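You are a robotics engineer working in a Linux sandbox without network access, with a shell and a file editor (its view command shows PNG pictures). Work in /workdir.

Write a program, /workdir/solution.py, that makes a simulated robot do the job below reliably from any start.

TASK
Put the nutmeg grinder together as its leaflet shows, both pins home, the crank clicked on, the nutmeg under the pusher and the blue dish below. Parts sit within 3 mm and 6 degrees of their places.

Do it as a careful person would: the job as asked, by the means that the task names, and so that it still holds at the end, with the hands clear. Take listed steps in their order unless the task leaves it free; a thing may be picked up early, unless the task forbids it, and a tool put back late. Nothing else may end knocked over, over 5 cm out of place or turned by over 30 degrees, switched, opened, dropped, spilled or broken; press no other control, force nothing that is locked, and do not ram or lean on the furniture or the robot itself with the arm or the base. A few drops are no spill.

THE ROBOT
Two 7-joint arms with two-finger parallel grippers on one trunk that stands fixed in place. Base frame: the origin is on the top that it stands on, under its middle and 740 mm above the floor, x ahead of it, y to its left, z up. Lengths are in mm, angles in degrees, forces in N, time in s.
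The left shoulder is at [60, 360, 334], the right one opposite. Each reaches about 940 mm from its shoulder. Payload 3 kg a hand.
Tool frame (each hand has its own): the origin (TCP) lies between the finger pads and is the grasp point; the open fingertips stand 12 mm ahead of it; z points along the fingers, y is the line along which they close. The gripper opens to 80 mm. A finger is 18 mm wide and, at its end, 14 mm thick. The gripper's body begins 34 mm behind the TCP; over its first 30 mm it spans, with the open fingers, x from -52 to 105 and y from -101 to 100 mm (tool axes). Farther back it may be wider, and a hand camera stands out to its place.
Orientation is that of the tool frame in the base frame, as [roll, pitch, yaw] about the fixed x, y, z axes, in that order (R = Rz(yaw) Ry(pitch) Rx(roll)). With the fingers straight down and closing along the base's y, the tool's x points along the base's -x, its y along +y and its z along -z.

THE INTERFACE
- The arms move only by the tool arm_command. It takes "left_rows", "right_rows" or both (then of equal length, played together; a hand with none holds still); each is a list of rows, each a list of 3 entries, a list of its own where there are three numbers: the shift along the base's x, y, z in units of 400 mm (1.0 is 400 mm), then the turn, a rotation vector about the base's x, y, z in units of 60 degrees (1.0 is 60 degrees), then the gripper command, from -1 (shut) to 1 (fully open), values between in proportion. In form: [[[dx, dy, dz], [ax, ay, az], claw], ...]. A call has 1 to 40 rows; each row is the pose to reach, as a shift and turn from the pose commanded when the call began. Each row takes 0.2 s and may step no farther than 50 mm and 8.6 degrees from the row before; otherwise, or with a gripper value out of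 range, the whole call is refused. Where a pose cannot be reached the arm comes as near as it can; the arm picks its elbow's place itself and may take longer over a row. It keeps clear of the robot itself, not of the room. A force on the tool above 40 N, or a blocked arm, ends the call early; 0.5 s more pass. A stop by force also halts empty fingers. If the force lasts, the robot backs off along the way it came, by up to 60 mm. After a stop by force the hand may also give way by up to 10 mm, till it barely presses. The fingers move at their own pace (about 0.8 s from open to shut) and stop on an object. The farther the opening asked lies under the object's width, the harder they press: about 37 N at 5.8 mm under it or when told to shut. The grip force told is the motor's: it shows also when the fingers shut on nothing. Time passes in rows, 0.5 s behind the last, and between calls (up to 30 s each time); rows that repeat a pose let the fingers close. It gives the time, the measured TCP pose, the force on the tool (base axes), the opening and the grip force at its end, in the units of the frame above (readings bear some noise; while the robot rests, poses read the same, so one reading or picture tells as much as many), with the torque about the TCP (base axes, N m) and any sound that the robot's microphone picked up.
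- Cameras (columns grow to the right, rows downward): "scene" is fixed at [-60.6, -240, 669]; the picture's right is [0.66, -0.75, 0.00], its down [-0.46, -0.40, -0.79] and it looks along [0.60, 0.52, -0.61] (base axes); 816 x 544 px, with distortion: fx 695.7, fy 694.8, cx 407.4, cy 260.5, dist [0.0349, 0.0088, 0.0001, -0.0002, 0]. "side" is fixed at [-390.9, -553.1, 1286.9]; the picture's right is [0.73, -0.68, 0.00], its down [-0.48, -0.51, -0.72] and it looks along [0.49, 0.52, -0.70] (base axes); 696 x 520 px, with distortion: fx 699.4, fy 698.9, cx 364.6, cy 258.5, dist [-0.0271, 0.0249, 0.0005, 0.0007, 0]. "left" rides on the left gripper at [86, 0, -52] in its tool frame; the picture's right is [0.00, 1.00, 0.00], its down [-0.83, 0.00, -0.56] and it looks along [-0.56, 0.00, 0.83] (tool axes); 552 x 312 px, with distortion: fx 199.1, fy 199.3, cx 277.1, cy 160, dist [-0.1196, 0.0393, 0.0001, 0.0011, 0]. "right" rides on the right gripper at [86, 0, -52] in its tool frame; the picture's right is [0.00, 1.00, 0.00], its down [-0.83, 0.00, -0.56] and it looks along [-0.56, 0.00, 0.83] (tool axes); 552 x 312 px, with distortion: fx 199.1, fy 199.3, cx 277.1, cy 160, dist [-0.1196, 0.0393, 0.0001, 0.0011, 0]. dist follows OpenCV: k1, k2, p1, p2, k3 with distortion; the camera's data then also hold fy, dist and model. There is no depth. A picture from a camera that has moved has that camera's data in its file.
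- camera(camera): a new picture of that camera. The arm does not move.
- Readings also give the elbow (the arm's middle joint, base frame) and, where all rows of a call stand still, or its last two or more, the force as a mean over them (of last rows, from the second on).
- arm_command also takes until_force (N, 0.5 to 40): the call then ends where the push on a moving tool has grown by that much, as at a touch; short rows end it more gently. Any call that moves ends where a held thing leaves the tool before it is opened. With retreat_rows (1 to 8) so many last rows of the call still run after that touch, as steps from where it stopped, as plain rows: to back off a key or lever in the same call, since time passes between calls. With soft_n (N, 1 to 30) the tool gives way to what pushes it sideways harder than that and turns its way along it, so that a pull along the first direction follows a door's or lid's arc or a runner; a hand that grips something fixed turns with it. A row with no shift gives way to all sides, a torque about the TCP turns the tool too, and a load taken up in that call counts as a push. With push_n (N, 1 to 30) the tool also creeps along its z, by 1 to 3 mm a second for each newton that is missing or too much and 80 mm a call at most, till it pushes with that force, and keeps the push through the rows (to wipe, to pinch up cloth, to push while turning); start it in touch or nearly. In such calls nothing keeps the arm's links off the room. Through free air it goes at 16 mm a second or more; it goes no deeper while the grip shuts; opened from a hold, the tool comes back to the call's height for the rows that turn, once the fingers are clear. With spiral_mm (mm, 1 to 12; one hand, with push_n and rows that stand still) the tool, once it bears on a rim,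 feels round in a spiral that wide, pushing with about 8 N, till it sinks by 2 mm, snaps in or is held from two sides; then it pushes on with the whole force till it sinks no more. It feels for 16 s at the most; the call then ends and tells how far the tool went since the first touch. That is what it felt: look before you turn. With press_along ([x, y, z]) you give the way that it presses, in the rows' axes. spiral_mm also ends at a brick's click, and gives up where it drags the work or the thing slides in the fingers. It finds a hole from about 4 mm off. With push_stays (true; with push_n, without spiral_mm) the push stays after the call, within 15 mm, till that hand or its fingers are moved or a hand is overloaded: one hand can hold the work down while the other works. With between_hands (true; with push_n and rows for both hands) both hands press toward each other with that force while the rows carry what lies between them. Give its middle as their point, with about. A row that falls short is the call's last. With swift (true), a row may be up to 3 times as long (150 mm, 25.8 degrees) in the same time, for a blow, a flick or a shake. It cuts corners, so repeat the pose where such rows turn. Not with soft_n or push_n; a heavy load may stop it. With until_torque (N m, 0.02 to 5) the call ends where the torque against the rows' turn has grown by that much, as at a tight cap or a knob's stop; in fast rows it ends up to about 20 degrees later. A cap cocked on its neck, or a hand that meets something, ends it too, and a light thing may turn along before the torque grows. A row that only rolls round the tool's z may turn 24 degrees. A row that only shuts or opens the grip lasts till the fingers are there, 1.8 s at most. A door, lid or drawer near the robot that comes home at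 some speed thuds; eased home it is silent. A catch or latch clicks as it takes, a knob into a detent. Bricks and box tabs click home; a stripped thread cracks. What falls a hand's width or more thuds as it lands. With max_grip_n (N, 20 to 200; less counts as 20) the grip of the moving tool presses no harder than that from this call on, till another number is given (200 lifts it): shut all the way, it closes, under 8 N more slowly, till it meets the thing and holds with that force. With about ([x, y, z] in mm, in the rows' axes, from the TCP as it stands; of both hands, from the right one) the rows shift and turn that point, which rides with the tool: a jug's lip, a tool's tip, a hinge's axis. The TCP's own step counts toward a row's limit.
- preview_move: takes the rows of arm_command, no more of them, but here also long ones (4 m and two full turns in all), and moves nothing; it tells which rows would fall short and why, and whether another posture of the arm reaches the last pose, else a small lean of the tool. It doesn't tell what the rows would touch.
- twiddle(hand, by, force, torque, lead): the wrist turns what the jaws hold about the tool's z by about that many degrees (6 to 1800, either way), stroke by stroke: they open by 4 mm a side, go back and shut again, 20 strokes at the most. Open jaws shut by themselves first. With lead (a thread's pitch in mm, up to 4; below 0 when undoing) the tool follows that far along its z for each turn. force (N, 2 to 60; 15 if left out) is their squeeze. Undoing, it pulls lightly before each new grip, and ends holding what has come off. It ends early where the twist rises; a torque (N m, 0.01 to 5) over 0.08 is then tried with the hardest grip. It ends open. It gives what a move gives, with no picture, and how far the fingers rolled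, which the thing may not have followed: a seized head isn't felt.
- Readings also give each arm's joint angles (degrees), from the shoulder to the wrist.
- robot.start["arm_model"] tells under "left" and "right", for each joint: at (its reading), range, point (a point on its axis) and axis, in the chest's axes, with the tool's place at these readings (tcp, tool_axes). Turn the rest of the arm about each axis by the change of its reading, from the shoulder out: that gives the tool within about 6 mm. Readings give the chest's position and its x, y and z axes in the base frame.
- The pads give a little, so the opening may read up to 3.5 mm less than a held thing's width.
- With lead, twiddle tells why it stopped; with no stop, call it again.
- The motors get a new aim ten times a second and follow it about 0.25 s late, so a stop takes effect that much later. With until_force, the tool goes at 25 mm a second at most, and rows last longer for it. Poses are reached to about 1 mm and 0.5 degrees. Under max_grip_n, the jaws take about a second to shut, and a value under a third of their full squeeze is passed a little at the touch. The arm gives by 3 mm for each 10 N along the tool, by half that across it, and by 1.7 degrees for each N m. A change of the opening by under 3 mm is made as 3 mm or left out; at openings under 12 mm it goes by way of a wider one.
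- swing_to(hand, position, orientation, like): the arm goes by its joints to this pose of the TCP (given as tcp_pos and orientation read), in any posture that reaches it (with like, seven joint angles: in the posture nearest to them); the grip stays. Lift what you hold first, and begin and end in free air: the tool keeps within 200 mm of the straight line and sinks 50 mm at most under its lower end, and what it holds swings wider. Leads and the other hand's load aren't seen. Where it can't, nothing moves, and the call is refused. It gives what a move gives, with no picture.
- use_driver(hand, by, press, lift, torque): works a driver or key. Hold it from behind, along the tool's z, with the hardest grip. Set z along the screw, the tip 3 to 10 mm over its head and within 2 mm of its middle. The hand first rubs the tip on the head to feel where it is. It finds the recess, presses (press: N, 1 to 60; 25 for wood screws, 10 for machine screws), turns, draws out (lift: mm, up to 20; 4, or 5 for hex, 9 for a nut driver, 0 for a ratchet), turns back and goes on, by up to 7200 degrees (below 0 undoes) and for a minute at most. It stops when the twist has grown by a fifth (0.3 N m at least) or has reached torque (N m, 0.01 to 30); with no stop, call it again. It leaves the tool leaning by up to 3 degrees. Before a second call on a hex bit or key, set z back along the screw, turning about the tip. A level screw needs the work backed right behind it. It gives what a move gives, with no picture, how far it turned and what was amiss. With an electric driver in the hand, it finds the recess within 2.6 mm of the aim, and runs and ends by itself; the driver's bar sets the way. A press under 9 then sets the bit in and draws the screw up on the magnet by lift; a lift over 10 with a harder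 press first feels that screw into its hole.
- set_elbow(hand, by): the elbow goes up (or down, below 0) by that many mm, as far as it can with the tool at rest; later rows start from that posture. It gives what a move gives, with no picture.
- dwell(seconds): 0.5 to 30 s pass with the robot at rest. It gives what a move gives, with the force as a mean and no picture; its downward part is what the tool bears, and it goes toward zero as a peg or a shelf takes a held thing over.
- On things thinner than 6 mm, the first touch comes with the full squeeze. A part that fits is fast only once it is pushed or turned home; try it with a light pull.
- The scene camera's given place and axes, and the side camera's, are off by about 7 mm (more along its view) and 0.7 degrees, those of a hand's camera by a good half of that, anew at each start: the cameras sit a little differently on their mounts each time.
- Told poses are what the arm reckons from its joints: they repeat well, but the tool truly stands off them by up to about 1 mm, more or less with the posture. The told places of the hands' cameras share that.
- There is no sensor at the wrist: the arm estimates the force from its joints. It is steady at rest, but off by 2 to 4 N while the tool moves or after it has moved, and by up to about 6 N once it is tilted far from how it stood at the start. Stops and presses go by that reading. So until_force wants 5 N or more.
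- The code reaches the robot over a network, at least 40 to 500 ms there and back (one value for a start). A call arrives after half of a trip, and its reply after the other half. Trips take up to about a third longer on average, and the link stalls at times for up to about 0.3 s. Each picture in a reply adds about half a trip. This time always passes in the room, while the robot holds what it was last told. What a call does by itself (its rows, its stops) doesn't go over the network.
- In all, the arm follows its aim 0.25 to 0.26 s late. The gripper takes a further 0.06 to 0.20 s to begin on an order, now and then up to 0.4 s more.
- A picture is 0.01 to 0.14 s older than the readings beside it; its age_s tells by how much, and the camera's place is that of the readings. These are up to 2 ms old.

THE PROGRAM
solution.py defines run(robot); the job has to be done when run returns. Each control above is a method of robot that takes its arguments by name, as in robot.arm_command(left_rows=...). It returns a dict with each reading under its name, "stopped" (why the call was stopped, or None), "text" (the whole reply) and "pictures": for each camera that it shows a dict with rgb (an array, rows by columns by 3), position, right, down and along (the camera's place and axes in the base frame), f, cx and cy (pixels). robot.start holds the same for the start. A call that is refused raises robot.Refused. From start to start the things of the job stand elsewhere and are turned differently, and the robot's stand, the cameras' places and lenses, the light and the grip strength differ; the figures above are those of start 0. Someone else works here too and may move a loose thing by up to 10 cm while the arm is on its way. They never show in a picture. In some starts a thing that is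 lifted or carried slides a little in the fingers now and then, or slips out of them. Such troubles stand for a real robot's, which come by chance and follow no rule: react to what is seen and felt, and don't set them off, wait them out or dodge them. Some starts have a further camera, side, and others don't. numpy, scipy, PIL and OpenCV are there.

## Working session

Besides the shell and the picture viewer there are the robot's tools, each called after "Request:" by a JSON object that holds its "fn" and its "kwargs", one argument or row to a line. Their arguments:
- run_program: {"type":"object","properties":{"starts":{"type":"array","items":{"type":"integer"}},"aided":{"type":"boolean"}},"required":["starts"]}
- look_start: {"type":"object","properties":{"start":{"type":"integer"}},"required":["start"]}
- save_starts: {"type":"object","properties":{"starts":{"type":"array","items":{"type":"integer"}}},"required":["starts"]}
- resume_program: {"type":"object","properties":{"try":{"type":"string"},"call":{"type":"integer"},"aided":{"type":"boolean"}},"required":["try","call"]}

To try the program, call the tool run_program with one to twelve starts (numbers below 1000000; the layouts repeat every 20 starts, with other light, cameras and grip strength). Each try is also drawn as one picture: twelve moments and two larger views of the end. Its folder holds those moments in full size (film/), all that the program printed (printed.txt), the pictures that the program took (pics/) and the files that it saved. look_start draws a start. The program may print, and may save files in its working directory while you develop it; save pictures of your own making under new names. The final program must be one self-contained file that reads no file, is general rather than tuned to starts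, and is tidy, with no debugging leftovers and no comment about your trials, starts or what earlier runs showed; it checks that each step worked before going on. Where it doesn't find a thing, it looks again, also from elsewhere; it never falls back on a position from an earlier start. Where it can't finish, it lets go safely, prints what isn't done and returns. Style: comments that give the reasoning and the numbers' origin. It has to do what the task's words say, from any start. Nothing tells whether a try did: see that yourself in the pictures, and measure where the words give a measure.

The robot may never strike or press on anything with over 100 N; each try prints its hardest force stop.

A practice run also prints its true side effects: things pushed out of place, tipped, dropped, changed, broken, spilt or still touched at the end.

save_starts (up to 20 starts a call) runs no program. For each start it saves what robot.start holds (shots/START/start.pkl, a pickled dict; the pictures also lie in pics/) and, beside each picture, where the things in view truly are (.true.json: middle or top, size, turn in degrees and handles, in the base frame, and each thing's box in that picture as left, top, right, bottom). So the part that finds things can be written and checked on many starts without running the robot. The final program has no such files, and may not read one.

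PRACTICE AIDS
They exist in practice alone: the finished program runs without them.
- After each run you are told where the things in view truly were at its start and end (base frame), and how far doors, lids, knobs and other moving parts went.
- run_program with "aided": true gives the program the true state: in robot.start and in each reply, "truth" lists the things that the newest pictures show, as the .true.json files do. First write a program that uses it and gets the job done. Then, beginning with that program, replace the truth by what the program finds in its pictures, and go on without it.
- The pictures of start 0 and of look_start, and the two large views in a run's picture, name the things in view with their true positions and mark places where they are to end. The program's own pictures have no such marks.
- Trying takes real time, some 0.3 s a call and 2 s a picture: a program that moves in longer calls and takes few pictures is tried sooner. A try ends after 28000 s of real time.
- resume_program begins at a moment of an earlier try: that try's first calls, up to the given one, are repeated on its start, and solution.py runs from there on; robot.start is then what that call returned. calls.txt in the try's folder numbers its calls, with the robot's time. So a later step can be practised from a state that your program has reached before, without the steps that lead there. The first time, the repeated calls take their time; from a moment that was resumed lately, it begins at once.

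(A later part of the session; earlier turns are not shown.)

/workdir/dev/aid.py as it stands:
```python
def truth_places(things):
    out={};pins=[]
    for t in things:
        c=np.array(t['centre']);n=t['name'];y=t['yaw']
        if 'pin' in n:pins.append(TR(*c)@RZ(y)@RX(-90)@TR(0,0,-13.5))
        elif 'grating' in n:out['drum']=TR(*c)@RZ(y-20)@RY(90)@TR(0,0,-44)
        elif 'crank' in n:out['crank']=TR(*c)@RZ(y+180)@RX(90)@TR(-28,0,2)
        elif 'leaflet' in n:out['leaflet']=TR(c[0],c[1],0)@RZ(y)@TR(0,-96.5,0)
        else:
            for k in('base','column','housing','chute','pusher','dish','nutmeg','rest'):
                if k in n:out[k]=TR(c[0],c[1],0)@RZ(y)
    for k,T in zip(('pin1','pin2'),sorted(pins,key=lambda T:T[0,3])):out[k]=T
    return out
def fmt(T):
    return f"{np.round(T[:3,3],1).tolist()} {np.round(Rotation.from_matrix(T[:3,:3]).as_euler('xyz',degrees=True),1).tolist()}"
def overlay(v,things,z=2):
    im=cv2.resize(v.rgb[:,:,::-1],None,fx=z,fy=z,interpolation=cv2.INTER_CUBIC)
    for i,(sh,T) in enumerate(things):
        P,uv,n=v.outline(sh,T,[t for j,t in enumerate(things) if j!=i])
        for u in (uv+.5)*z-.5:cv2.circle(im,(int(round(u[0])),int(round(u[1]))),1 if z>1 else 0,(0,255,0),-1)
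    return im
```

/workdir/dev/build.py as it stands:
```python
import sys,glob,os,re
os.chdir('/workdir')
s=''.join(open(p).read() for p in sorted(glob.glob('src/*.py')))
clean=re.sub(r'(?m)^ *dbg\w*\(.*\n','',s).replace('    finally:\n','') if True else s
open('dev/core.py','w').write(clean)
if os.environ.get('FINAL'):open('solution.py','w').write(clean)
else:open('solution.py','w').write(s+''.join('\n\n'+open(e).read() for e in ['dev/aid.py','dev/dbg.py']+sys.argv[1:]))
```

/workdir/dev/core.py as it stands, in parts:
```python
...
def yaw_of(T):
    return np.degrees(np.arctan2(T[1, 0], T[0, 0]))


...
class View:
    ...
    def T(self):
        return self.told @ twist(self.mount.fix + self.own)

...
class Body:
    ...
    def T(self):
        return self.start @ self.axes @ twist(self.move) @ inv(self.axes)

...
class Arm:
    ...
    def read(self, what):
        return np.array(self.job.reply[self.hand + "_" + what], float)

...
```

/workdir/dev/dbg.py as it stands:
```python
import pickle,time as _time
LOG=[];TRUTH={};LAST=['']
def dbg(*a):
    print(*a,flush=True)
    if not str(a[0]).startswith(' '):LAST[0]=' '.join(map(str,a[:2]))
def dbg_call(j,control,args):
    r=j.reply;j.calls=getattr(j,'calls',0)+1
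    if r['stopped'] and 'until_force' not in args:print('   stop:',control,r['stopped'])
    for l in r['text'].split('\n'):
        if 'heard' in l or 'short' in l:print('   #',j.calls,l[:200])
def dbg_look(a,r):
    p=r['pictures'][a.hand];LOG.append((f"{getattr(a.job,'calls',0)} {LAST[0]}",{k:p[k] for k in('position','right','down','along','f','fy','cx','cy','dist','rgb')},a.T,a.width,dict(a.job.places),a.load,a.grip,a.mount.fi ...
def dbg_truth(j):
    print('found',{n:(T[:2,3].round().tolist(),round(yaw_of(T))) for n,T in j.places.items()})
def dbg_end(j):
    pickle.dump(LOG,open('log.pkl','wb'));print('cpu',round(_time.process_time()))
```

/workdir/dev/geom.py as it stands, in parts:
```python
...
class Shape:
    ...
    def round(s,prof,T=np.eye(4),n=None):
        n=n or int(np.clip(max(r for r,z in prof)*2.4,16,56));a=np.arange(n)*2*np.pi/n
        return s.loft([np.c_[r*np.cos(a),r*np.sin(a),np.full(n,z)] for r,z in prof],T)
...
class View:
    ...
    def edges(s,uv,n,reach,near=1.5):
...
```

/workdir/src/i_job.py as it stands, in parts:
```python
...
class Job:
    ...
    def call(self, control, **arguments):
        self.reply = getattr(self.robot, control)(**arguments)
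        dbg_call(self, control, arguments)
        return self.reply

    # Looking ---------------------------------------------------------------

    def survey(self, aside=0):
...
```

```bash
cd /workdir; cat src/e_vision.py src/f_find.py; cat dev/lg.py
```

```text
# ---------------------------------------------------------------------------
# Seeing: the parts' edges are drawn into pictures, and poses are moved till they lie on the edges there
# ---------------------------------------------------------------------------


def hidden(P, tri):
    """Which points lie over 1 mm behind one of the triangles; both are given in the camera's frame."""
    a, b, c = tri[:, 0], tri[:, 1], tri[:, 2]
    n = np.cross(b - a, c - a)
    depth = (n * a).sum(1)
    a, b, c, n, depth = (v[depth < 0] for v in (a, b, c, n, depth))
    Q = P - unit(P)
    inside = (Q @ np.cross(a, b).T <= 0) & (Q @ np.cross(b, c).T <= 0) & (Q @ np.cross(c, a).T <= 0)
    return (inside & (Q @ n.T < depth)).any(1)


def facing(edges, eye):
    """Which edge points may show from an eye in their own frame: those on the outline, and sharp ones."""
    sight = unit(eye - edges[:, :3])
    one, two = (edges[:, 6:9] * sight).sum(1), (edges[:, 9:12] * sight).sum(1)
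    return ((one > 0) != (two > 0)) | ((edges[:, 12] > 0) & (np.maximum(one, two) > 0.1))


class Mount:
    """How far a camera sits off its told place, and how well that is known."""

    def __init__(self, mm, degrees):
        self.fix = np.zeros(6)
        self.kept = np.zeros(6)
        self.weight = self.at_first = np.diag(1 / np.array([mm, mm, 2 * mm, degrees, degrees, degrees]) ** 2)

    def forget(self):
        """Makes ready for a fit to the same pictures again, which must not count twice."""
        self.kept, self.weight = np.zeros(6), self.at_first


class View:
    """A picture with its camera. One from a hand also knows the tool's pose and the fingers' opening."""

    def __init__(self, picture, mount, tool, width):
        axes = np.stack([picture["right"], picture["down"], picture["along"]], 1)
        self.told = pose(picture["position"], Rotation.from_matrix(axes).as_matrix())
        self.mount, self.tool, self.width = mount, tool, width
        self.own = np.zeros(6)      # what this picture alone is off by, as the arm is in this posture
        self.f = np.array([picture["f"], picture.get("fy", picture["f"])])
        self.c = np.array([picture["cx"], picture["cy"]])
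        self.dist = np.array(picture.get("dist", np.zeros(5)), float)
        self.rgb = np.asarray(picture["rgb"])
        self.size = np.array(self.rgb.shape[1::-1])
        self.image = cv2.GaussianBlur(self.rgb.astype(np.float32), (0, 0), 0.6)
        self.fingers = [(finger_shape(width), tool)]
        self.free = np.pad(np.ones(self.size[::-1] - 4, np.uint8), 2)       # pixels that no finger covers
        for corners in self.pixels(apply(inv(self.told) @ tool, self.fingers[0][0].tri)):
            cv2.fillConvexPoly(self.free, corners.astype(np.int32), 0)
        self.free = cv2.erode(self.free, np.ones((9, 9)))

    @property
    def T(self):
        return self.told @ twist(self.mount.fix + self.own)

    def pixels(self, Q):
        """Where points in the camera's frame lie in the picture."""
        z = np.maximum(Q[..., 2], 1e-3)
        x, y = np.clip(Q[..., 0] / z, -3, 3), np.clip(Q[..., 1] / z, -3, 3)
        k1, k2, p1, p2, k3 = self.dist
        r2 = x * x + y * y
        g = 1 + r2 * (k1 + r2 * (k2 + r2 * k3))
        return np.stack([x * g + 2 * p1 * x * y + p2 * (r2 + 2 * x * x),
                         y * g + p1 * (r2 + 2 * y * y) + 2 * p2 * x * y], -1) * self.f + self.c

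    def outline(self, shape, T, others=()):
        """The edge points of a shape that show: in its frame, in the picture, and the way across each."""
        to_camera = inv(self.T)
        C, e = to_camera @ T, shape.edges
        Q = apply(C, e[:, :3])
        uv = self.pixels(Q)
        inside = (Q[:, 2] > 20) & (uv > 3).all(1) & (uv < self.size - 4).all(1)
        i = np.nonzero(inside & facing(e, inv(C)[:3, 3]))[0]
        for other, S in [(shape, T), *self.fingers, *others]:
            if len(i):
                tri = apply(to_camera @ S, other.tri)
                corners = self.pixels(tri.reshape(-1, 3))
                k = ((uv[i] > corners.min(0) - 3) & (uv[i] < corners.max(0) + 3)).all(1)
                if k.any():
                    k[k] = hidden(Q[i[k]], tri)
                    i = i[~k]
        along = unit(self.pixels(Q[i] + 0.5 * e[i, 3:6] @ C[:3, :3].T) - uv[i])
        return e[i, :3], uv[i], np.c_[-along[:, 1], along[:, 0]]

    def profiles(self, uv, across, span):
        """The colour's change across each edge point, every half pixel: as it is, and evened for brightness."""
        steps = np.arange(-span - 0.5, span + 0.51, 0.5)
        colour = 0
        for aside in (-1, 0, 1):
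            X = (uv + aside * across[:, ::-1] * [1, -1])[:, None] + across[:, None] * steps[:, None]
            X = X.astype(np.float32)
            colour = colour + cv2.remap(self.image, X[..., 0], X[..., 1], cv2.INTER_CUBIC,
                                        borderMode=cv2.BORDER_REPLICATE) / 3
        raw = np.linalg.norm(colour[:, 2:] - colour[:, :-2], axis=2)
        return steps[1:-1], raw, raw * np.sqrt(100 / (np.abs(colour[:, 1:-1]).mean(2) + 10))

    def match(self, uv, across, reach, near):
        """How far the picture's edge lies from each point, and the weight of that finding.

        Single points would snap to the wrong one of two close edges, so the whole outline first votes
        on a common shift of up to `reach` pixels; each point then takes the edge `near` that."""
        steps, raw, strength = self.profiles(uv, across, reach + 2 * near + 0.5)
        rows, voted = np.arange(len(uv)), np.zeros(len(uv))
        if reach:
            shifts = np.mgrid[-reach:reach + 0.1:0.5, -reach:reach + 0.1:0.5].reshape(2, -1)
            shifts = shifts[:, np.hypot(*shifts) <= reach]
            at = np.rint((across @ shifts - steps[0]) * 2).astype(int)
            votes = (strength / (strength + 10))[rows[:, None], at].sum(0)
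            voted = across @ shifts[:, (votes * (1 - 0.1 * (np.hypot(*shifts) / reach) ** 2)).argmax()]
        before, top, after = raw[:, :-2], raw[:, 1:-1], raw[:, 2:]
        steps, strength = steps[1:-1], strength[:, 1:-1]
        peak = (top > before) & (top >= after) & (strength > 2)
        j = (peak * np.minimum(strength, 25) ** 0.7 * np.exp(-0.5 * ((steps - voted[:, None]) / near) ** 2)).argmax(1)
        before, top, after, peak, strength = (v[rows, j] for v in (before, top, after, peak, strength))
        offset = steps[j] + 0.25 * (before - after) / np.minimum(before - 2 * top + after, -1e-6)
        weight = peak * strength / (strength + 6) / (1 + ((offset - voted) / near) ** 2) ** 2
        return np.where(peak, offset, 0), weight


class Body:
    """Parts that move as one in a fit. `sigma` tells how far (mm, degrees) it may lie from T along and
    about the axes of `axes`; 0 fixes it. With `held`, poses are given in the tool frame."""

    def __init__(self, parts, T, sigma, axes=EYE4, held=False):
        self.parts, self.start, self.axes, self.held = parts, T, axes, held
        self.weight = 1 / np.maximum(np.array(sigma, float), 1e-4) ** 2
        self.move = np.zeros(6)
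        self.score, self.points, self.spread = 0.0, 0, np.array(sigma, float)

    @property
    def T(self):
        return self.start @ self.axes @ twist(self.move) @ inv(self.axes)

    def seen_from(self, view):
        return view.tool @ self.T if self.held else self.T


# Errors of neighbouring edge points go together, so each counts as if it were 1.5 pixels unsure.
PIXEL_WEIGHT = 1 / 1.5 ** 2
# From posture to posture the told tool pose is off by some tenths of a mm.
POSTURE_WEIGHT = 1 / np.array([0.25, 0.25, 0.25, 0.05, 0.05, 0.05]) ** 2
FINE = ((0, 1.5), (0, 1.0), (0, 1.0))


def fit(bodies, views, reaches=(4, 2), screens=(), learn=False):
    """Moves bodies, and camera mounts as far as they are unsure, till the edges agree (Gauss-Newton).

    `screens` are further things that may hide them. With `learn`, the mounts keep what was found."""
    mounts = list({id(v.mount): v.mount for v in views}.values())
    items = bodies + mounts + views
    at = {id(item): np.arange(6) + 6 * k for k, item in enumerate(items)}
    for reach, near in [(r, 1.5) for r in reaches] + list(FINE):
        H, g = np.zeros((6 * len(items),) * 2), np.zeros(6 * len(items))
        for body in bodies:
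            body.score, body.points = 0.0, 0
        for view in views:
            shown = [(body, SHAPES[name], body.seen_from(view) @ S) for body in bodies for name, S in body.parts]
            for body in bodies:
                found = [(T, *view.outline(shape, T, [s[1:] for s in shown if s[2] is not T] + list(screens)))
                         for owner, shape, T in shown if owner is body]
                if sum(len(f[1]) for f in found) < 8:
                    continue
                W = np.vstack([apply(T, P) for T, P, _, _ in found])
                uv, across = np.vstack([f[2] for f in found]), np.vstack([f[3] for f in found])
                offset, weight = view.match(uv, across, reach, near)
                body.score += weight.sum()
                body.points += len(weight)
                camera, frame = view.T, body.seen_from(view) @ body.axes
                Q = apply(inv(camera), W)
                G = np.stack([((view.pixels(Q + 0.01 * d) - uv) * across).sum(1) / 0.01 for d in np.eye(3)], 1)
                by_camera = -np.c_[G, np.radians(np.cross(Q, G))]
                G = G @ camera[:3, :3].T @ frame[:3, :3]
                by_body = np.c_[G, np.radians(np.cross(apply(inv(frame), W), G))]
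                J = np.c_[by_body, by_camera, by_camera]
                k = np.r_[at[id(body)], at[id(view.mount)], at[id(view)]]
                H[np.ix_(k, k)] += J.T @ (J * weight[:, None]) * PIXEL_WEIGHT
                g[k] += J.T @ (weight * offset) * PIXEL_WEIGHT
        priors = ([(np.diag(b.weight), b.move) for b in bodies] + [(m.weight, m.fix - m.kept) for m in mounts]
                  + [(np.diag(POSTURE_WEIGHT), v.own) for v in views])
        for item, (weight, value) in zip(items, priors):
            H[np.ix_(at[id(item)], at[id(item)])] += weight
            g[at[id(item)]] -= weight @ value
        unsure = np.linalg.inv(H)
        step = unsure @ g
        for item, value in zip(items, [b.move for b in bodies] + [m.fix for m in mounts] + [v.own for v in views]):
            value += step[at[id(item)]]
    for body in bodies:
        body.score /= max(body.points, 1)
        body.spread = np.sqrt(np.diag(unsure)[at[id(body)]])
    for mount in mounts:
        if learn:
            mount.kept, mount.weight = mount.fix.copy(), np.linalg.inv(unsure[np.ix_(at[id(mount)], at[id(mount)])])
        mount.fix = mount.kept.copy()
    for view in views:
        view.own[:] = 0


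# ---------------------------------------------------------------------------
# Finding: pictures are laid onto level slices over the table, where a part's edges agree at their height
# ---------------------------------------------------------------------------

CELL, LEVEL = 2.5, 5.0      # mm across and up; a picture from 350 mm has 1.8 mm a pixel


def tints(image):
    """How red, blue, dark grey and pale each pixel is, from 0 to 1. Ratios hold in any light; wood, which
    is nearest to red, has more green than blue."""
    r, g, b = np.moveaxis(image, -1, 0)
    total = r + g + b + 30
    grey = (0.13 - np.abs(r - b) / total) / 0.05
    return np.clip([((r - 2 * g + b) / total - 0.05) / 0.1, ((b - r) / total - 0.03) / 0.08,
                    np.minimum(grey, (450 - total) / 100), np.minimum(grey + 0.5, (total - 300) / 100)], 0, 1)


RED, BLUE, DARK, PALE = range(4)
# Points inside a part, with the colour that is seen there from any side.
PAINT = {
    "base": [(DARK, x, y, 14) for x in (-55, 0, 55) for y in (-35, 35)],
    "pin": [(RED, 0, 0, -11)],
    "drum": [(RED, 23 * np.cos(a), 23 * np.sin(a), 2) for a in range(6)],
    "rest": [(RED, x, -39, 19) for x in (-65, -15)],      # the heads of the pins that lie on it at first
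    "crank": [(RED, 0, 0, 11), (DARK, 55.5, 0, -14)],
    "chute": [(RED, x, y, 21) for x in (-14, 14) for y in (-14, 14)],
    "dish": [(BLUE, x, y, 10) for x in (-12, 12) for y in (-12, 12)],
    "leaflet": [(PALE, x, 6, 15) for x in range(-195, 196, 30)],
}


class Slices:
    """What some views show of a patch of the table, slice by slice.

    An edge is a complex number whose angle is twice the edge's: so its two sides count alike, while
    edges that cross, as in clutter, cancel. `slack` (mm) widens the edges for cameras that are unsure."""

    def __init__(self, views, low, high, slack):
        self.views, self.low, self.slack, self.done = views, np.array(low, float), slack, {}
        self.grid = np.stack(np.meshgrid(np.arange(low[0], high[0], CELL), np.arange(low[1], high[1], CELL), [0.0]),
                             -1)[:, :, 0]

    def __getitem__(self, level):
        if level not in self.done:
            edges, colours, count = 0, 0, 0.5       # half a blank view, so that one view alone counts less
            for view in self.views:
                Q = apply(inv(view.T), self.grid + UP * level * LEVEL)
                u, v = np.moveaxis(view.pixels(Q).astype(np.float32), -1, 0)
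                image = cv2.remap(view.image, u, v, cv2.INTER_LINEAR, borderMode=cv2.BORDER_REPLICATE)
                seen = cv2.remap(view.free, u, v, cv2.INTER_NEAREST) * (Q[..., 2] > 20)
                slope = (cv2.Sobel(image, -1, 1, 0) + 1j * cv2.Sobel(image, -1, 0, 1)) / 8
                edge = (slope * slope).sum(2) * 100 / (image.mean(2) + 10)
                size = np.sqrt(np.abs(edge)) + 1e-6
                edges, colours, count = edges + seen * edge / size / (size + 8), colours + seen * tints(image), count + seen
            layers = np.stack([edges.real, edges.imag, *colours]) / count
            self.done[level] = [cv2.GaussianBlur(a.astype(np.float32), (0, 0), self.slack / CELL) for a in layers]
        return self.done[level]

    def gather(self, terms):
        """For each place of a thing, the weighted sum of layers at points that go with it."""
        total = np.zeros(self.grid.shape[:2], np.float32)
        rows, columns = total.shape
        for layer, weight, (x, y, z) in terms:
            i, j = int(round(y / CELL)), int(round(x / CELL))
            if abs(i) < rows and abs(j) < columns:
                part = total[max(-i, 0):rows - max(i, 0), max(-j, 0):columns - max(j, 0)]
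                part += weight * self[int(round(z / LEVEL))][layer][max(i, 0):rows + min(i, 0), max(j, 0):columns + min(j, 0)]
        return total

    def guesses(self, name, lying, period, count, taken):
        """The likeliest poses of a part that rests as `lying` does; it looks the same every `period` degrees."""
        shape, eye = SHAPES[name], TR(0, 0, 400) @ RX(180)
        C = inv(eye) @ lying
        e = shape.edges[facing(shape.edges, inv(C)[:3, 3])]
        e = e[~hidden(apply(C, e[:, :3]), apply(C, shape.tri))]
        P, d = apply(lying, e[:, :3]), e[:, 3:6] @ lying[:3, :3].T
        keep = np.nonzero((np.abs(d[:, 2]) < 0.9) & (P[:, 2] < 100))[0]
        keep = np.random.default_rng(0).permutation(keep)[:90]
        P, across = P[keep], -unit(d[keep, :2]).view(complex)[:, 0] ** 2
        paint = np.array(PAINT.get(name.strip("12"), np.zeros((0, 4))))
        # From one turn to the next, the farthest point goes by two cells.
        yaws = np.linspace(0, period, int(np.radians(period) * np.hypot(*P.T[:2]).max() / (2 * CELL)) + 1, False)
        best, best_yaw = np.full(self.grid.shape[:2], -1.0), np.zeros(self.grid.shape[:2])
        for yaw in yaws:
            Q, w = apply(RZ(yaw), P), across * np.exp(2j * np.radians(yaw)) / len(P)
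            score = self.gather([(0, float(a.real), p) for a, p in zip(w, Q)] + [(1, float(a.imag), p) for a, p in zip(w, Q)])
            if len(paint):
                spots = apply(RZ(yaw) @ lying, paint[:, 1:])
                score *= self.gather([(2 + int(c), 1 / len(paint), p) for c, p in zip(paint[:, 0], spots)])
            best_yaw[score > best] = yaw
            best = np.maximum(best, score)
        i, j = np.nonzero((best >= cv2.dilate(best, np.ones((7, 7)))) & (best > 0.05))
        order = np.argsort(-best[i, j])[:60]
        found = [(best[i[k], j[k]], pose(self.grid[i[k], j[k]]) @ RZ(best_yaw[i[k], j[k]]) @ lying) for k in order]
        # Two things cannot fill the same room.
        points = np.c_[shape.edges[::5, :3], np.zeros(len(shape.edges[::5]))]
        return [(score, T) for score, T in found if distance(placed(T[None], points), taken)[0] > -5][:count]


def on_side(height, length):
    """A part with its z level, along y, and its middle over the origin."""
    return TR(0, 0, height) @ RX(-90) @ TR(0, 0, -length / 2)


# How each part can rest on the table, the way it is laid out first, and the degrees after which it looks
# the same again. Pins and drum come on the rest.
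LYING = {
    "base": [(EYE4, 360)], "leaflet": [(EYE4, 360)], "rest": [(EYE4, 360)],
    "dish": [(EYE4, 1)],
    "chute": [(EYE4, 90), (on_side(18, 42), 180)],
    "crank": [(on_side(14, 0) @ RZ(a) @ TR(-28, 0, 0), 360) for a in (180, 0)],
    "housing": [(EYE4, 360)] + [(on_side(h, 93) @ RZ(a), 360) for h, a in ((28, 0), (28, 180), (25, 90), (29, 270))],
    "pin1": [(on_side(19, 27), 360), (on_side(9, 27), 360)],
    "pin2": [(on_side(19, 27), 360), (on_side(9, 27), 360)],
    "drum": [(on_side(39, 88) @ RZ(90), 360), (on_side(24, 88) @ RZ(90), 360), (EYE4, 1)],
    "column": [(EYE4, 90), (on_side(15, 80), 180)],
    "pusher": [(EYE4, 90), (on_side(14, 60), 360)],
    "nutmeg": [(EYE4, 1)],
}
# Share of an outline that lies on edges: a part that is there gets 0.42 to 0.8, clutter mostly under 0.35.
SURE, LIKELY = 0.46, 0.38


def others(places, *names):
    return [(SHAPES[name], T) for name, T in places.items() if name not in names]


def resting(name, T, mm, degrees, loose=0.0):
    """A part that may have slid on what it rests on; a `loose` one may also lie higher or aslant."""
    middle = apply(T, SHAPES[name].tri.mean((0, 1)))
    yaw = 0 if name in ("dish", "nutmeg") else degrees
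    return Body([(name, EYE4)], T, (mm, mm, loose, 2 * loose, 2 * loose, yaw), axes=inv(T) @ pose(middle))


def hole_contrast(T, views, screens):
    """How much darker than their faces the column's pin holes look, if it stands at T."""
    spots = np.array([[x, 0, z] for x, z in ((0, 0), (1, 0), (-1, 0), (0, 1), (0, -1), (7, 0), (-7, 0), (0, 7), (0, -7))])
    total, weights = 0.0, 0.01
    for view in views:
        to_camera = inv(view.T)
        for side in (1, -1):
            for z in (12.7, 66.8):
                Q = apply(to_camera @ T, spots + [0, side * 14.8, z])
                squarely = -side * unit(Q[0]) @ (to_camera @ T)[:3, 1]
                u, v = np.clip(view.pixels(Q), 0, view.size - 1).T.astype(np.float32)
                if (squarely > 0.2 and view.free[v.astype(int), u.astype(int)].all()
                        and not any(hidden(Q[:1], apply(to_camera @ S, shape.tri))[0] for shape, S in screens)):
                    grey = cv2.remap(view.image, u[None], v[None], cv2.INTER_LINEAR)[0].mean(1)
                    weight = squarely * (200 / Q[0, 2]) ** 2
                    total, weights = total + weight * (1 - grey[:5].mean() / grey[5:].mean()), weights + weight
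    return total / weights


def fitted(name, T, views, screens, mm, loose=0.0):
    """A resting part fitted from about T. What its outline hardly tells is settled by trying each way:
    where the housing's mouth is, and which of the column's faces have the holes."""
    upright = abs(T[2, 2]) > 0.9
    bodies = [resting(name, T @ RZ(a), mm, 8, loose) for a in range(0, 360, 90 if name == "housing" and upright else 360)]
    for body in bodies:
        fit([body], views, (mm * 200 / np.mean([gap(view.T, T)[0] for view in views]) // 0.5 * 0.5 + 1,), screens)
    body = max(bodies, key=lambda body: body.score)
    if name == "column" and hole_contrast(body.T @ RZ(90), views, screens) > hole_contrast(body.T, views, screens) + 0.03:
        body.start, body.axes = body.start @ RZ(90), RZ(-90) @ body.axes
    return body


def find(name, slices, places, anyhow=False):
    """The pose of a part in the slices, or None. `places` are the other things; with `anyhow` it may have
    fallen over."""
    views, screens = slices.views, others(places, name)
    taken = solids_of(places, but=[name, "rest"] if name in ("pin1", "pin2", "drum") else [name])
    guesses = [guess for lying, period in LYING[name][:None if anyhow else 1]
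               for guess in slices.guesses(name, lying, period, 12, taken)]
    best = None
    for k, (_, T) in enumerate(sorted(guesses, key=lambda guess: -guess[0])):
        body = fitted(name, T, views, screens, 2 * slices.slack + 1, 2 * anyhow)
        if body.points > 30 and body.score > (best.score if best else LIKELY):
            best = body
        if best and best.score > SURE and k >= 4 * anyhow:
            break
    return best and best.T
import sys;sys.path.insert(0,'/workdir/dev')
from core import *
exec(open('/workdir/dev/aid.py').read())
import pickle,glob
def load(run):
    d=glob.glob(f'/workdir/runs/{int(run):03d}_*')[0];out=[]
    for tag,pic,tool,w,places,ld,grip,fix in pickle.load(open(d+'/log.pkl','rb')):
        m=Mount(4,.5);m.fix=fix;v=View(pic,m,tool,w);P=dict(places)
        if ld:P[ld]=tool@grip
        out.append((tag,v,P))
    return out
if __name__=='__main__':
    L=load(sys.argv[1]);print([(i,l[0]) for i,l in enumerate(L)])
    if len(sys.argv)>2:
        z=float(sys.argv[3]) if len(sys.argv)>3 else 1.4
        ims=[]
        for i in map(int,sys.argv[2].split(',')):
            tag,v,P=L[i];im=overlay(v,[(SHAPES[k],T) for k,T in P.items()],2) if len(sys.argv)<5 else cv2.resize(v.rgb[:,:,::-1],None,fx=2,fy=2,interpolation=cv2.INTER_CUBIC)
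            im=cv2.resize(im[:,150:-150],None,fx=z/2,fy=z/2,interpolation=cv2.INTER_AREA);cv2.putText(im,f'{i} {tag}',(5,20),0,.6,(255,0,255),2);ims.append(im)
        n=3 if z<1.6 else 2
        while len(ims)%n and len(ims)>n:ims.append(ims[0]*0)
        cv2.imwrite('/workdir/pics/a.png',np.vstack([np.hstack(ims[k:k+n]) for k in range(0,len(ims),n)]))
```

```bash
cd /workdir; python3 - <<'E'
import re
p='src/i_job.py';s=open(p).read()
s=s.replace('''        self.reply = getattr(self.robot, control)(**arguments)
        dbg_call(self, control, arguments)
        return self.reply
''','''        reply = getattr(self.robot, control)(**arguments)
        if "left_tcp_pos" in reply:     # a picture comes without readings
            self.reply = reply
        dbg_call(self, control, arguments, reply)
        return reply
''')
open(p,'w').write(s)
p='dev/dbg.py';s=open(p).read()
s=s.replace("def dbg_call(j,control,args):\n    r=j.reply;j.calls","def dbg_call(j,control,args,r):\n    j.calls")
s=s.replace("if r['stopped'] and","if r.get('stopped') and").replace('''t {r["time"]:.0f}''','''t {a.job.reply["time"]:.0f}''')
open(p,'w').write(s)
E
python3 dev/build.py; ls runs | tail -5
```

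```text
025_start18
025_start19
026_start18
027_start18
028_start4
```

Request:
{"fn": "run_program", "kwargs": {
  "starts": [4]
}}

```text
start 4: the program ran to its end; ended at 285 s after 159 calls; force stops 0; side effects: none; picture: runs/029_start4/film.png
truly, at the start (base frame, mm): iron grinder base middle [396.0, 313.0, 20.0], turned -4.0 degrees; square column middle [265.0, 282.0, 40.0], turned 33.0 degrees; lock pin middle [427.0, 154.0, 19.0], turned 1.0 degrees; grinder housing middle [192.0, 266.0, 47.0], turned -170.0 degrees; lock pin middle [477.0, 155.0, 19.0], turned 1.0 degrees; grating drum middle [552.0, 170.0, 39.0], turned -159.0 degrees; feed chute middle [526.0, 295.0, 21.0], turned 55.0 degrees; round nutmeg middle [238.0, 149.0, 11.0], turned 119.0 degrees; wooden pusher middle [598.0, 317.0, 30.0], turned -32.0 degrees; blue catch dish middle [682.0, 348.0, 12.0], turned 124.0 degrees; red grinder crank middle [294.0, 184.0, 14.0], turned -87.0 degrees; drum rest middle [492.0, 169.0, 11.0], turned 1.0 degrees; grinder leaflet middle [445.0, 554.0, 133.0], turned 0.0 degrees
truly, at the end (base frame, mm): iron grinder base middle [396.0, 313.0, 20.0], turned -4.0 degrees; square column middle [362.0, 315.0, 56.0], turned -4.0 degrees; lock pin middle [361.0, 307.0, 29.0], turned -4.0 degrees; grinder housing middle [361.0, 316.0, 119.0], turned -3.0 degrees; lock pin middle [477.0, 155.0, 19.0], turned 1.0 degrees; grating drum middle [552.0, 170.0, 39.0], turned -156.0 degrees; feed chute middle [526.0, 295.0, 21.0], turned 55.0 degrees; round nutmeg middle [238.0, 149.0, 11.0], turned 119.0 degrees; wooden pusher middle [598.0, 317.0, 30.0], turned -32.0 degrees; blue catch dish middle [682.0, 348.0, 12.0],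 turned 124.0 degrees; red grinder crank middle [294.0, 184.0, 14.0], turned -87.0 degrees; drum rest middle [492.0, 169.0, 11.0], turned 1.0 degrees
0.2 -0.  -0.   0.   0.   0. ] 0.67 435
  [look 22 call 86 t 164]
  load pin1 [ 0.3  0.  -0.2  0.1 -0.2 -0.1] 0.6 65 0 17.2
  grinder [-0.1  0.  -0.   0.   0.   0. ] 0.68 435
  [look 23 call 89 t 167]
  load pin1 [ 0.3  0.  -0.2 -0.  -0.1  0. ] 0.58 65 0 17.2
  grinder [-0.1 -0.  -0.  -0.   0.  -0.1] 0.66 450
  peck 0 True 0.2 [-0.3 -0. ] [-1.7  0.6  0.9]
  [look 24 call 98 t 183]
  grinder [-0.  -0.1  0.  -0.  -0.  -0.1] 0.61 494
  part column [ 0.   0.1  0.2  0.2 -0.1  0.4] 0.54 107
  part pin1 [-0.   0.5 -0.   0.1 -0.  -0. ] 0.72 51
  push -6.9 0.0
  push -6.4 0.7
  push -5.7 0.8
  push -4.2 1.0
  push -2.8 1.1
  push -2.0 1.2
  push -1.4 1.6
  push -0.4 1.5
  push 0.1 3.8
  push 0.2 5.3
  push 0.3 7.9
  [look 25 call 116 t 204]
  grinder [-0.1 -0.4 -0.  -0.   0.   0.1] 0.61 471
  part column [ 0.1 -0.1  0.2 -0.3  0.4 -0.1] 0.67 62
  part pin1 [-0.1  0.9 -0.  -0.2 -0.  -0.1] 0.72 51
done pin1 [1.  0.2] 204.4
take housing right 8.0 0 [189.9, 265.6, 86.0] [180.0, -10.0, -169.1] -> [363.1, 315.1, 157.1] [179.8, -9.8, -3.5]
  [look 26 call 121 t 221]
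  before [-0.1  0.2  0.   0.   0.  -0.5] 0.5 344
  grip 44.9 [0.3 1.3 0. ]
  [look 27 call 131 t 233]
  load housing [-1.   0.  -0.2 -0.3  0.3 -0.4] 0.44 323 0 44.9
  [look 28 call 136 t 244]
  load housing [0.2 0.  0.  0.  0.2 0.1] 0.5 322 0 44.9
  grinder [-0.5  0.8  0.   0.  -0.   0.2] 0.57 375
  part column [ 0.2 -0.1 -0.  -0.  -0.  -0. ] 0.36 44
  [look 29 call 139 t 246]
  load housing [ 0.   0.  -0.2  0.   0.  -0. ] 0.49 323 0 44.9
  grinder [-0.2  0.1  0.  -0.  -0.   0. ] 0.59 360
  part column [-0.   0.2 -0.  -0.1 -0.   0. ] 0.4 37
  [look 30 call 142 t 249]
  load housing [ 0.1 -0.1 -0.4 -0.1 -0.   0.1] 0.49 322 0 44.9
  grinder [ 0.1  0.1  0.  -0.   0.  -0. ] 0.59 367
  part column [ 0.   0.1 -0.  -0.  -0.   0. ] 0.46 39
  [look 31 call 145 t 251]
  load housing [-0.1  0.1  0.6  0.  -0.1 -0. ] 0.49 322 0 44.9
  grinder [-0.  -0.3  0.   0.  -0.   0.1] 0.58 351
  part column [-0.  -0.3  0.  -0.1 -0.  -0. ] 0.39 32
  peck 0 True 1.4 [ 0.1 -1. ] [-0.2  0.3  1.1]
  [look 32 call 154 t 264]
  grinder [-0.6 -0.   0.   0.  -0.   0.2] 0.56 628
  part column [ 0.1  0.1 -0.   0.  -0.   0. ] 0.16 8
  part housing [ 0.2  0.2  0.9  0.5 -0.4 -0. ] 0.58 343
done housing [1.3 0.6] 264.1
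take pin2 left 5.6 8 [427.7, 122.1, 27.0] [-180.0, -55.0, 92.0] -> [359.8, 268.5, 90.4] [179.6, -55.1, 87.2]
  [look 33 call 159 t 285]
  before [-4.7 -6.9 -0.   0.   0.   0.7] 0.24 97
Not finished: the pin2 is not where it was
cpu 26
```

```bash
cd /workdir; head -70 runs/029_start4/printed.txt
```

```text
  [look 0 call 5 t 7]
  [look 1 call 7 t 12]
  [look 2 call 9 t 15]
  [look 3 call 11 t 17]
  [look 4 call 13 t 21]
  [look 5 call 15 t 27]
cal [array([ 0.69,  1.77, -1.4 ,  0.28,  0.04, -0.17]), array([0., 0., 0., 0., 0., 0.])] {'base': 0.69, 'dish': 0.54, 'chute': 0.68}
cal [array([ 0.9 ,  1.54, -1.44,  0.23,  0.03, -0.15]), array([0., 0., 0., 0., 0., 0.])] {'base': 0.69, 'dish': 0.54, 'chute': 0.67, 'rest': 0.6, 'crank': 0.63, 'housing': 0.62, 'pin1': 0.6, 'pin2': 0.57, 'drum': 0.61, 'column': 0.55, 'pusher': 0.55, 'nutmeg': 0.82}
  [look 6 call 17 t 41]
  [look 7 call 19 t 46]
cal [array([ 1.01,  1.33, -1.52,  0.22,  0.01, -0.15]), array([0., 0., 0., 0., 0., 0.])] {'base': 0.69, 'dish': 0.54, 'chute': 0.67, 'rest': 0.59, 'crank': 0.6, 'housing': 0.62, 'pin1': 0.58, 'pin2': 0.59, 'drum': 0.6, 'column': 0.53, 'pusher': 0.55, 'nutmeg': 0.82}
  [look 8 call 23 t 61]
cal [array([ 1.02,  1.36, -1.53,  0.23,  0.01, -0.15]), array([ 1.67, -1.07,  3.94,  0.26,  0.18, -0.28])] {'base': 0.68, 'dish': 0.54, 'chute': 0.66, 'rest': 0.59, 'crank': 0.61, 'housing': 0.61, 'pin1': 0.55, 'pin2': 0.58, 'drum': 0.58, 'column': 0.52, 'pusher': 0.55, 'nutmeg': 0.8}
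  [look 9 call 26 t 75]
cal [array([ 1.07,  1.32, -1.57,  0.23, -0.01, -0.16]), array([ 0.83, -1.85,  3.94,  0.05,  0.29, -0.31])] {'base': 0.66, 'dish': 0.53, 'chute': 0.65, 'rest': 0.57, 'crank': 0.61, 'housing': 0.6, 'pin1': 0.56, 'pin2': 0.54, 'drum': 0.58, 'column': 0.52, 'pusher': 0.55, 'nutmeg': 0.81}
  [look 10 call 31 t 87]
cal [array([ 1.15,  1.32, -1.58,  0.23, -0.02, -0.16]), array([ 1.47, -2.06,  4.1 ,  0.04,  0.18, -0.35])] {'base': 0.65, 'dish': 0.53, 'chute': 0.65, 'rest': 0.57, 'crank': 0.6, 'housing': 0.59, 'pin1': 0.52, 'pin2': 0.52, 'drum': 0.58, 'column': 0.5, 'pusher': 0.56, 'nutmeg': 0.78}
found {'base': ([397.0, 313.0], -4), 'dish': ([683.0, 349.0], 0), 'chute': ([526.0, 295.0], 54), 'leaflet': ([446.0, 457.0], 0), 'rest': ([492.0, 169.0], 1), 'crank': ([297.0, 156.0], 93), 'housing': ([190.0, 266.0], -169), 'pin1': ([427.0, 140.0], 2), 'pin2': ([427.0, 140.0], 2), 'drum': ([596.0, 171.0], 2), 'column': ([265.0, 282.0], 34), 'pusher': ([598.0, 317.0], 58), 'nutmeg': ([238.0, 148.0], 0)}
take column left 8.0 0 [265.4, 282.0, 70.0] [-180.0, -40.0, 123.9] -> [362.6, 315.4, 86.0] [-180.0, -40.0, 86.3]
  [look 11 call 36 t 108]
  before [ 0.9  0.8 -0.  -0.   0.   0.8] 0.45 48
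  grip 29.7 [-0.3  0.6  0.9]
  [look 12 call 45 t 119]
  load column [-1.5  0.3  0.5 -0.6 -0.1 -0.2] 0.47 119 0 29.7
  [look 13 call 47 t 121]
  load column [0.3 0.1 0.1 0.3 0.1 0.1] 0.65 121 0 29.7
  grinder [ 0.4 -0.1  0.   0.  -0.   0.1] 0.69 222
  [look 14 call 50 t 124]
  load column [ 0.3  0.1 -0.7 -0.   0.  -0.1] 0.66 121 0 29.7
  grinder [ 0.2 -0.1  0.  -0.  -0.   0. ] 0.71 223
  [look 15 call 53 t 126]
  load column [-0.2  0.   0.5  0.2 -0.1  0. ] 0.67 121 0 29.7
  grinder [-0.3 -0.1  0.  -0.  -0.   0. ] 0.7 222
  [look 16 call 56 t 129]
  load column [ 0.1 -0.  -0.2  0.  -0.   0.2] 0.7 122 0 29.7
  grinder [-0.1  0.1  0.  -0.  -0.  -0.1] 0.7 223
  peck 0 True -0.9 [-0.2  0.2] [-0.2  1.   2.1]
  [look 17 call 65 t 141]
  grinder [ 0.3 -0.3  0.  -0.  -0.  -0.1] 0.72 293
  part column [-0.2  0.1 -1.8 -0.1 -0.1  0. ] 0.8 48
done column [1.8 0.1] 141.3
take pin1 left 5.5 0 [427.7, 122.1, 27.0] [180.0, -50.0, 92.1] -> [360.3, 275.6, 37.0] [-180.0, -50.0, 86.2]
  [look 18 call 68 t 144]
  before [ 0.5  0.1  0.   0.   0.  -0.2] 0.49 63
  grip 17.2 [-1.   0.9  1.8]
  [look 19 call 78 t 157]
  load pin1 [ 1.   0.2  0.5 -0.7 -0.4  0.2] 0.51 63 0 17.2
  [look 20 call 80 t 159]
  load pin1 [ 0.5  0.2 -0.  -0.3 -0.4 -0. ] 0.57 65 0 17.2
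  grinder [ 0.1  0.1 -0.  -0.   0.   0.1] 0.65 454
  [look 21 call 83 t 162]
  load pin1 [ 0.2  0.1 -0.3 -0.  -0.3 -0.1] 0.57 65 0 17.2
  grinder [ 0.2 -0.  -0.   0.   0.   0. ] 0.67 435
  [look 22 call 86 t 164]
  load pin1 [ 0.3  0.  -0.2  0.1 -0.2 -0.1] 0.6 65 0 17.2
  grinder [-0.1  0.  -0.   0.   0.   0. ] 0.68 435
  [look 23 call 89 t 167]
  load pin1 [ 0.3  0.  -0.2 -0.  -0.1  0. ] 0.58 65 0 17.2
  grinder [-0.1 -0.  -0.  -0.   0.  -0.1] 0.66 450
  peck 0 True 0.2 [-0.3 -0. ] [-1.7  0.6  0.9]
  [look 24 call 98 t 183]
  grinder [-0.  -0.1  0.  -0.  -0.  -0.1] 0.61 494
  part column [ 0.   0.1  0.2  0.2 -0.1  0.4] 0.54 107
  part pin1 [-0.   0.5 -0.   0.1 -0.  -0. ] 0.72 51
  push -6.9 0.0
  push -6.4 0.7
  push -5.7 0.8
  push -4.2 1.0
  push -2.8 1.1
  push -2.0 1.2
```

View /workdir/runs/029_start4/film.png

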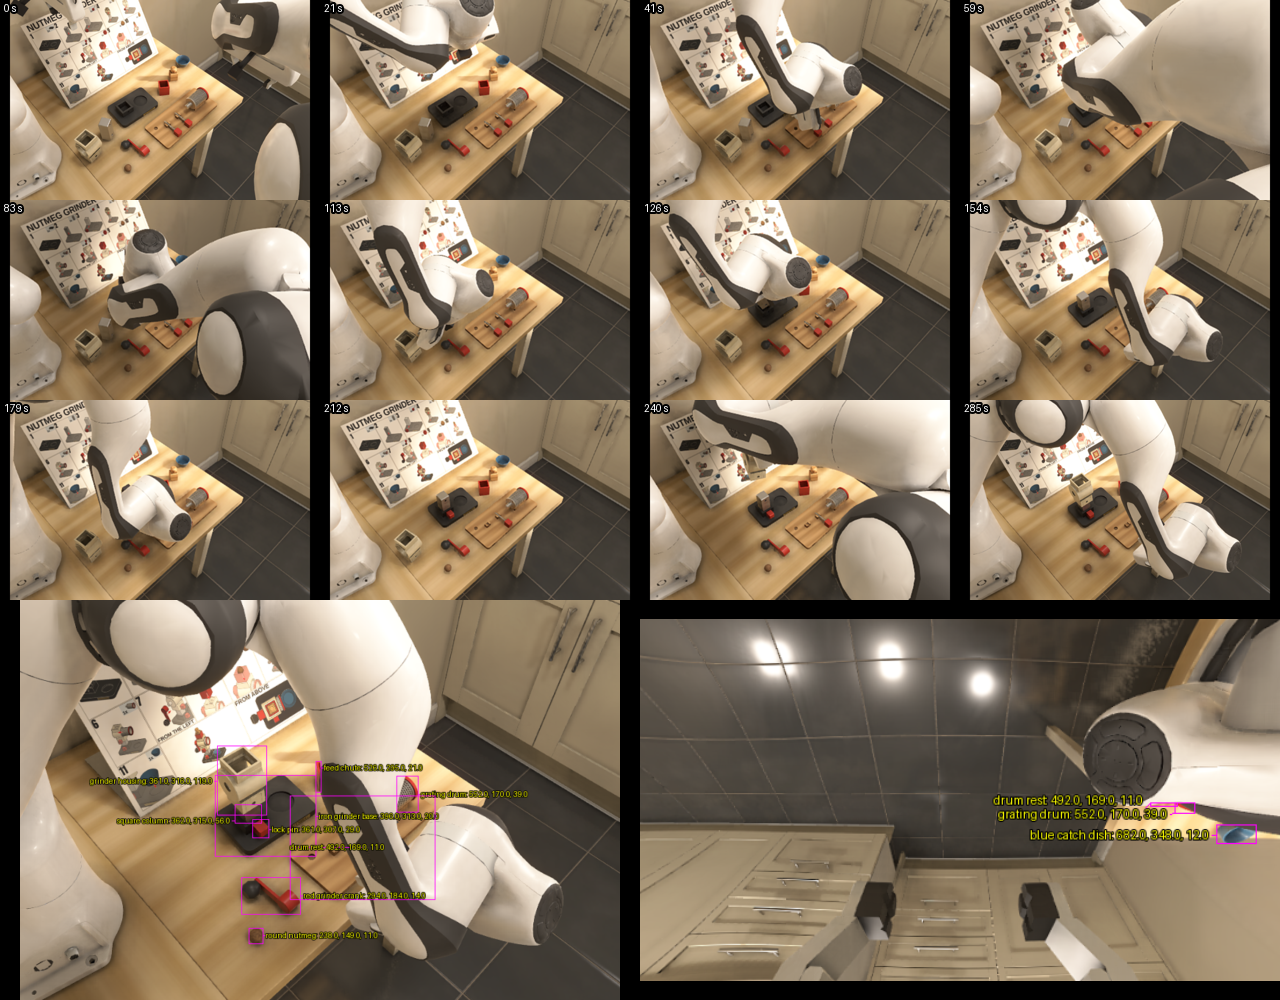

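```bash
cd /workdir; python3 - <<'E'
p='src/f_find.py';s=open(p).read()
s=s.replace('''        points = np.c_[shape.edges[::5, :3], np.zeros(len(shape.edges[::5]))]
''','''        points = np.vstack([shape.edges[::5, :3]] + [S[:3, 3] for S, _, _ in shape.solids])
        points = np.c_[points, np.zeros(len(points))]
''')
open(p,'w').write(s)
open('dev/dbg.py','w').write('''import pickle,time as _time,traceback as _tb
LOG=[];TRUTH={};LAST=[''];OUT=[None]
def dbg(*a):
    if OUT[0] is None:OUT[0]=open('dbg.txt','w')
    print(*a,flush=True,file=OUT[0])
    if not str(a[0]).startswith(' '):LAST[0]=' '.join(map(str,a[:2]))
def dbg_call(j,control,args,r):
    j.calls=getattr(j,'calls',0)+1
    if r.get('stopped') and 'until_force' not in args:dbg('   stop:',control,r['stopped'])
    for l in r['text'].split('\\n'):
        if 'heard' in l or 'short' in l:dbg('   #',j.calls,l[:200])
def dbg_look(a,r):
    p=r['pictures'][a.hand];LOG.append((f"{getattr(a.job,'calls',0)} {LAST[0]}",{k:p[k] for k in('position','right','down','along','f','fy','cx','cy','dist','rgb')},a.T,a.width,dict(a.job.places),a.load,a.grip,a.mount.fix.copy()));dbg(f'  [look {len(LOG)-1} call {a.job.calls} t {a.job.reply["time"]:.0f}]')
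def dbg_truth(j):
    dbg('found',{n:(T[:2,3].round().tolist(),round(yaw_of(T))) for n,T in j.places.items()})
def dbg_end(j):
    pickle.dump(LOG,open('log.pkl','wb'));dbg('cpu',round(_time.process_time()))
''')
E
python3 dev/build.py
```

```text
(no output)
```

Request:
{"fn": "run_program", "kwargs": {
  "starts": [4,0,2]
}}

```text
start 4: the program ran to its end; ended at 392 s after 236 calls; force stops 0; side effects: grater drum is still touched; picture: runs/030_start4/film.png
truly, at the start (base frame, mm): iron grinder base middle [396.0, 313.0, 20.0], turned -4.0 degrees; square column middle [265.0, 282.0, 40.0], turned 33.0 degrees; lock pin middle [427.0, 154.0, 19.0], turned 1.0 degrees; grinder housing middle [192.0, 266.0, 47.0], turned -170.0 degrees; lock pin middle [477.0, 155.0, 19.0], turned 1.0 degrees; grating drum middle [552.0, 170.0, 39.0], turned -159.0 degrees; feed chute middle [526.0, 295.0, 21.0], turned 55.0 degrees; round nutmeg middle [238.0, 149.0, 11.0], turned 119.0 degrees; wooden pusher middle [598.0, 317.0, 30.0], turned -32.0 degrees; blue catch dish middle [682.0, 348.0, 12.0], turned 124.0 degrees; red grinder crank middle [294.0, 184.0, 14.0], turned -87.0 degrees; drum rest middle [492.0, 169.0, 11.0], turned 1.0 degrees; grinder leaflet middle [445.0, 554.0, 133.0], turned 0.0 degrees
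truly, at the end (base frame, mm): iron grinder base middle [396.0, 313.0, 20.0], turned -4.0 degrees; square column middle [362.0, 315.0, 56.0], turned -4.0 degrees; lock pin middle [362.0, 306.0, 29.0], turned -4.0 degrees; grinder housing middle [360.0, 316.0, 119.0], turned -4.0 degrees; lock pin middle [362.0, 307.0, 83.0], turned -4.0 degrees; grating drum middle [474.0, 310.0, 122.0], turned 61.0 degrees; feed chute middle [526.0, 295.0, 21.0], turned 55.0 degrees; round nutmeg middle [238.0, 149.0, 11.0], turned 119.0 degrees; wooden pusher middle [598.0, 317.0, 30.0], turned -32.0 degrees; blue catch dish middle [682.0, 348.0, 12.0], turned 124.0 degrees; red grinder crank middle [294.0, 184.0, 14.0], turned -87.0 degrees; drum rest middle [492.0, 170.0, 11.0], turned 1.0 degrees; grinder leaflet middle [445.0, 554.0, 133.0], turned 0.0 degrees
Not finished: the grinder is not where it was

start 0: the program ran to its end; ended at 156 s after 86 calls; force stops 0; side effects: grater pin is still touched; picture: runs/030_start0/film.png
truly, at the start (base frame, mm): iron grinder base middle [438.0, 352.0, 20.0], turned 0.0 degrees; square column middle [305.0, 348.0, 40.0], turned 3.0 degrees; lock pin middle [385.0, 148.0, 19.0], turned 11.0 degrees; grinder housing middle [184.0, 179.0, 47.0], turned -108.0 degrees; lock pin middle [434.0, 157.0, 19.0], turned 11.0 degrees; grating drum middle [505.0, 185.0, 39.0], turned -149.0 degrees; feed chute middle [656.0, 302.0, 21.0], turned 90.0 degrees; round nutmeg middle [228.0, 291.0, 11.0], turned 177.0 degrees; wooden pusher middle [355.0, 443.0, 30.0], turned 177.0 degrees; blue catch dish middle [568.0, 309.0, 12.0], turned -136.0 degrees; red grinder crank middle [265.0, 178.0, 14.0], turned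 -90.0 degrees; grinder leaflet middle [452.0, 581.0, 133.0], turned 0.0 degrees; drum rest middle [446.0, 174.0, 11.0], turned 11.0 degrees
truly, at the end (base frame, mm): iron grinder base middle [438.0, 352.0, 20.0], turned 0.0 degrees; square column middle [404.0, 352.0, 56.0], turned 0.0 degrees; lock pin middle [404.0, 292.0, 30.0], turned 0.0 degrees; grinder housing middle [184.0, 179.0, 47.0], turned -108.0 degrees; lock pin middle [434.0, 157.0, 19.0], turned 11.0 degrees; grating drum middle [505.0, 185.0, 39.0], turned -84.0 degrees; feed chute middle [656.0, 302.0, 21.0], turned 90.0 degrees; round nutmeg middle [228.0, 291.0, 11.0], turned 177.0 degrees; wooden pusher middle [355.0, 443.0, 30.0], turned 177.0 degrees; blue catch dish middle [568.0, 309.0, 12.0], turned -136.0 degrees; red grinder crank middle [265.0, 178.0, 14.0], turned -90.0 degrees; drum rest middle [446.0, 174.0, 11.0], turned 11.0 degrees; grinder leaflet middle [452.0, 581.0, 133.0], turned 0.0 degrees
Not finished: the pin1 has slid too far in the fingers

start 2: the program ran to its end; ended at 532 s after 336 calls; force stops 0; side effects: none; picture: runs/030_start2/film.png
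truly, at the start (base frame, mm): iron grinder base middle [365.0, 346.0, 20.0], turned 139.0 degrees; square column middle [198.0, 375.0, 40.0], turned -179.0 degrees; lock pin middle [412.0, 158.0, 19.0], turned 2.0 degrees; grinder housing middle [173.0, 231.0, 47.0], turned -96.0 degrees; lock pin middle [462.0, 159.0, 19.0], turned 2.0 degrees; grating drum middle [537.0, 176.0, 39.0], turned -158.0 degrees; feed chute middle [638.0, 117.0, 21.0], turned -89.0 degrees; round nutmeg middle [170.0, 134.0, 11.0], turned 114.0 degrees; wooden pusher middle [689.0, 405.0, 30.0], turned -67.0 degrees; blue catch dish middle [618.0, 364.0, 12.0], turned -168.0 degrees; red grinder crank middle [263.0, 152.0, 14.0], turned -89.0 degrees; grinder leaflet middle [452.0, 560.0, 133.0], turned 0.0 degrees; drum rest middle [477.0, 174.0, 11.0], turned 2.0 degrees
truly, at the end (base frame, mm): iron grinder base middle [365.0, 347.0, 20.0], turned 0.0 degrees; square column middle [331.0, 346.0, 56.0], turned -180.0 degrees; lock pin middle [331.0, 338.0, 83.0], turned 1.0 degrees; grinder housing middle [328.0, 347.0, 119.0], turned 0.0 degrees; lock pin middle [330.0, 337.0, 29.0], turned 1.0 degrees; grating drum middle [338.0, 347.0, 124.0], turned -52.0 degrees; feed chute middle [638.0, 117.0, 21.0], turned -89.0 degrees; round nutmeg middle [170.0, 134.0, 11.0], turned 114.0 degrees; wooden pusher middle [689.0, 405.0, 30.0], turned -67.0 degrees; blue catch dish middle [618.0, 364.0, 12.0], turned -168.0 degrees; red grinder crank middle [263.0, 152.0, 14.0], turned -89.0 degrees; drum rest middle [477.0, 174.0, 11.0], turned 2.0 degrees; grinder leaflet middle [452.0, 560.0, 133.0], turned 0.0 degrees
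Not finished: no hand can bring the crank to its seat
```

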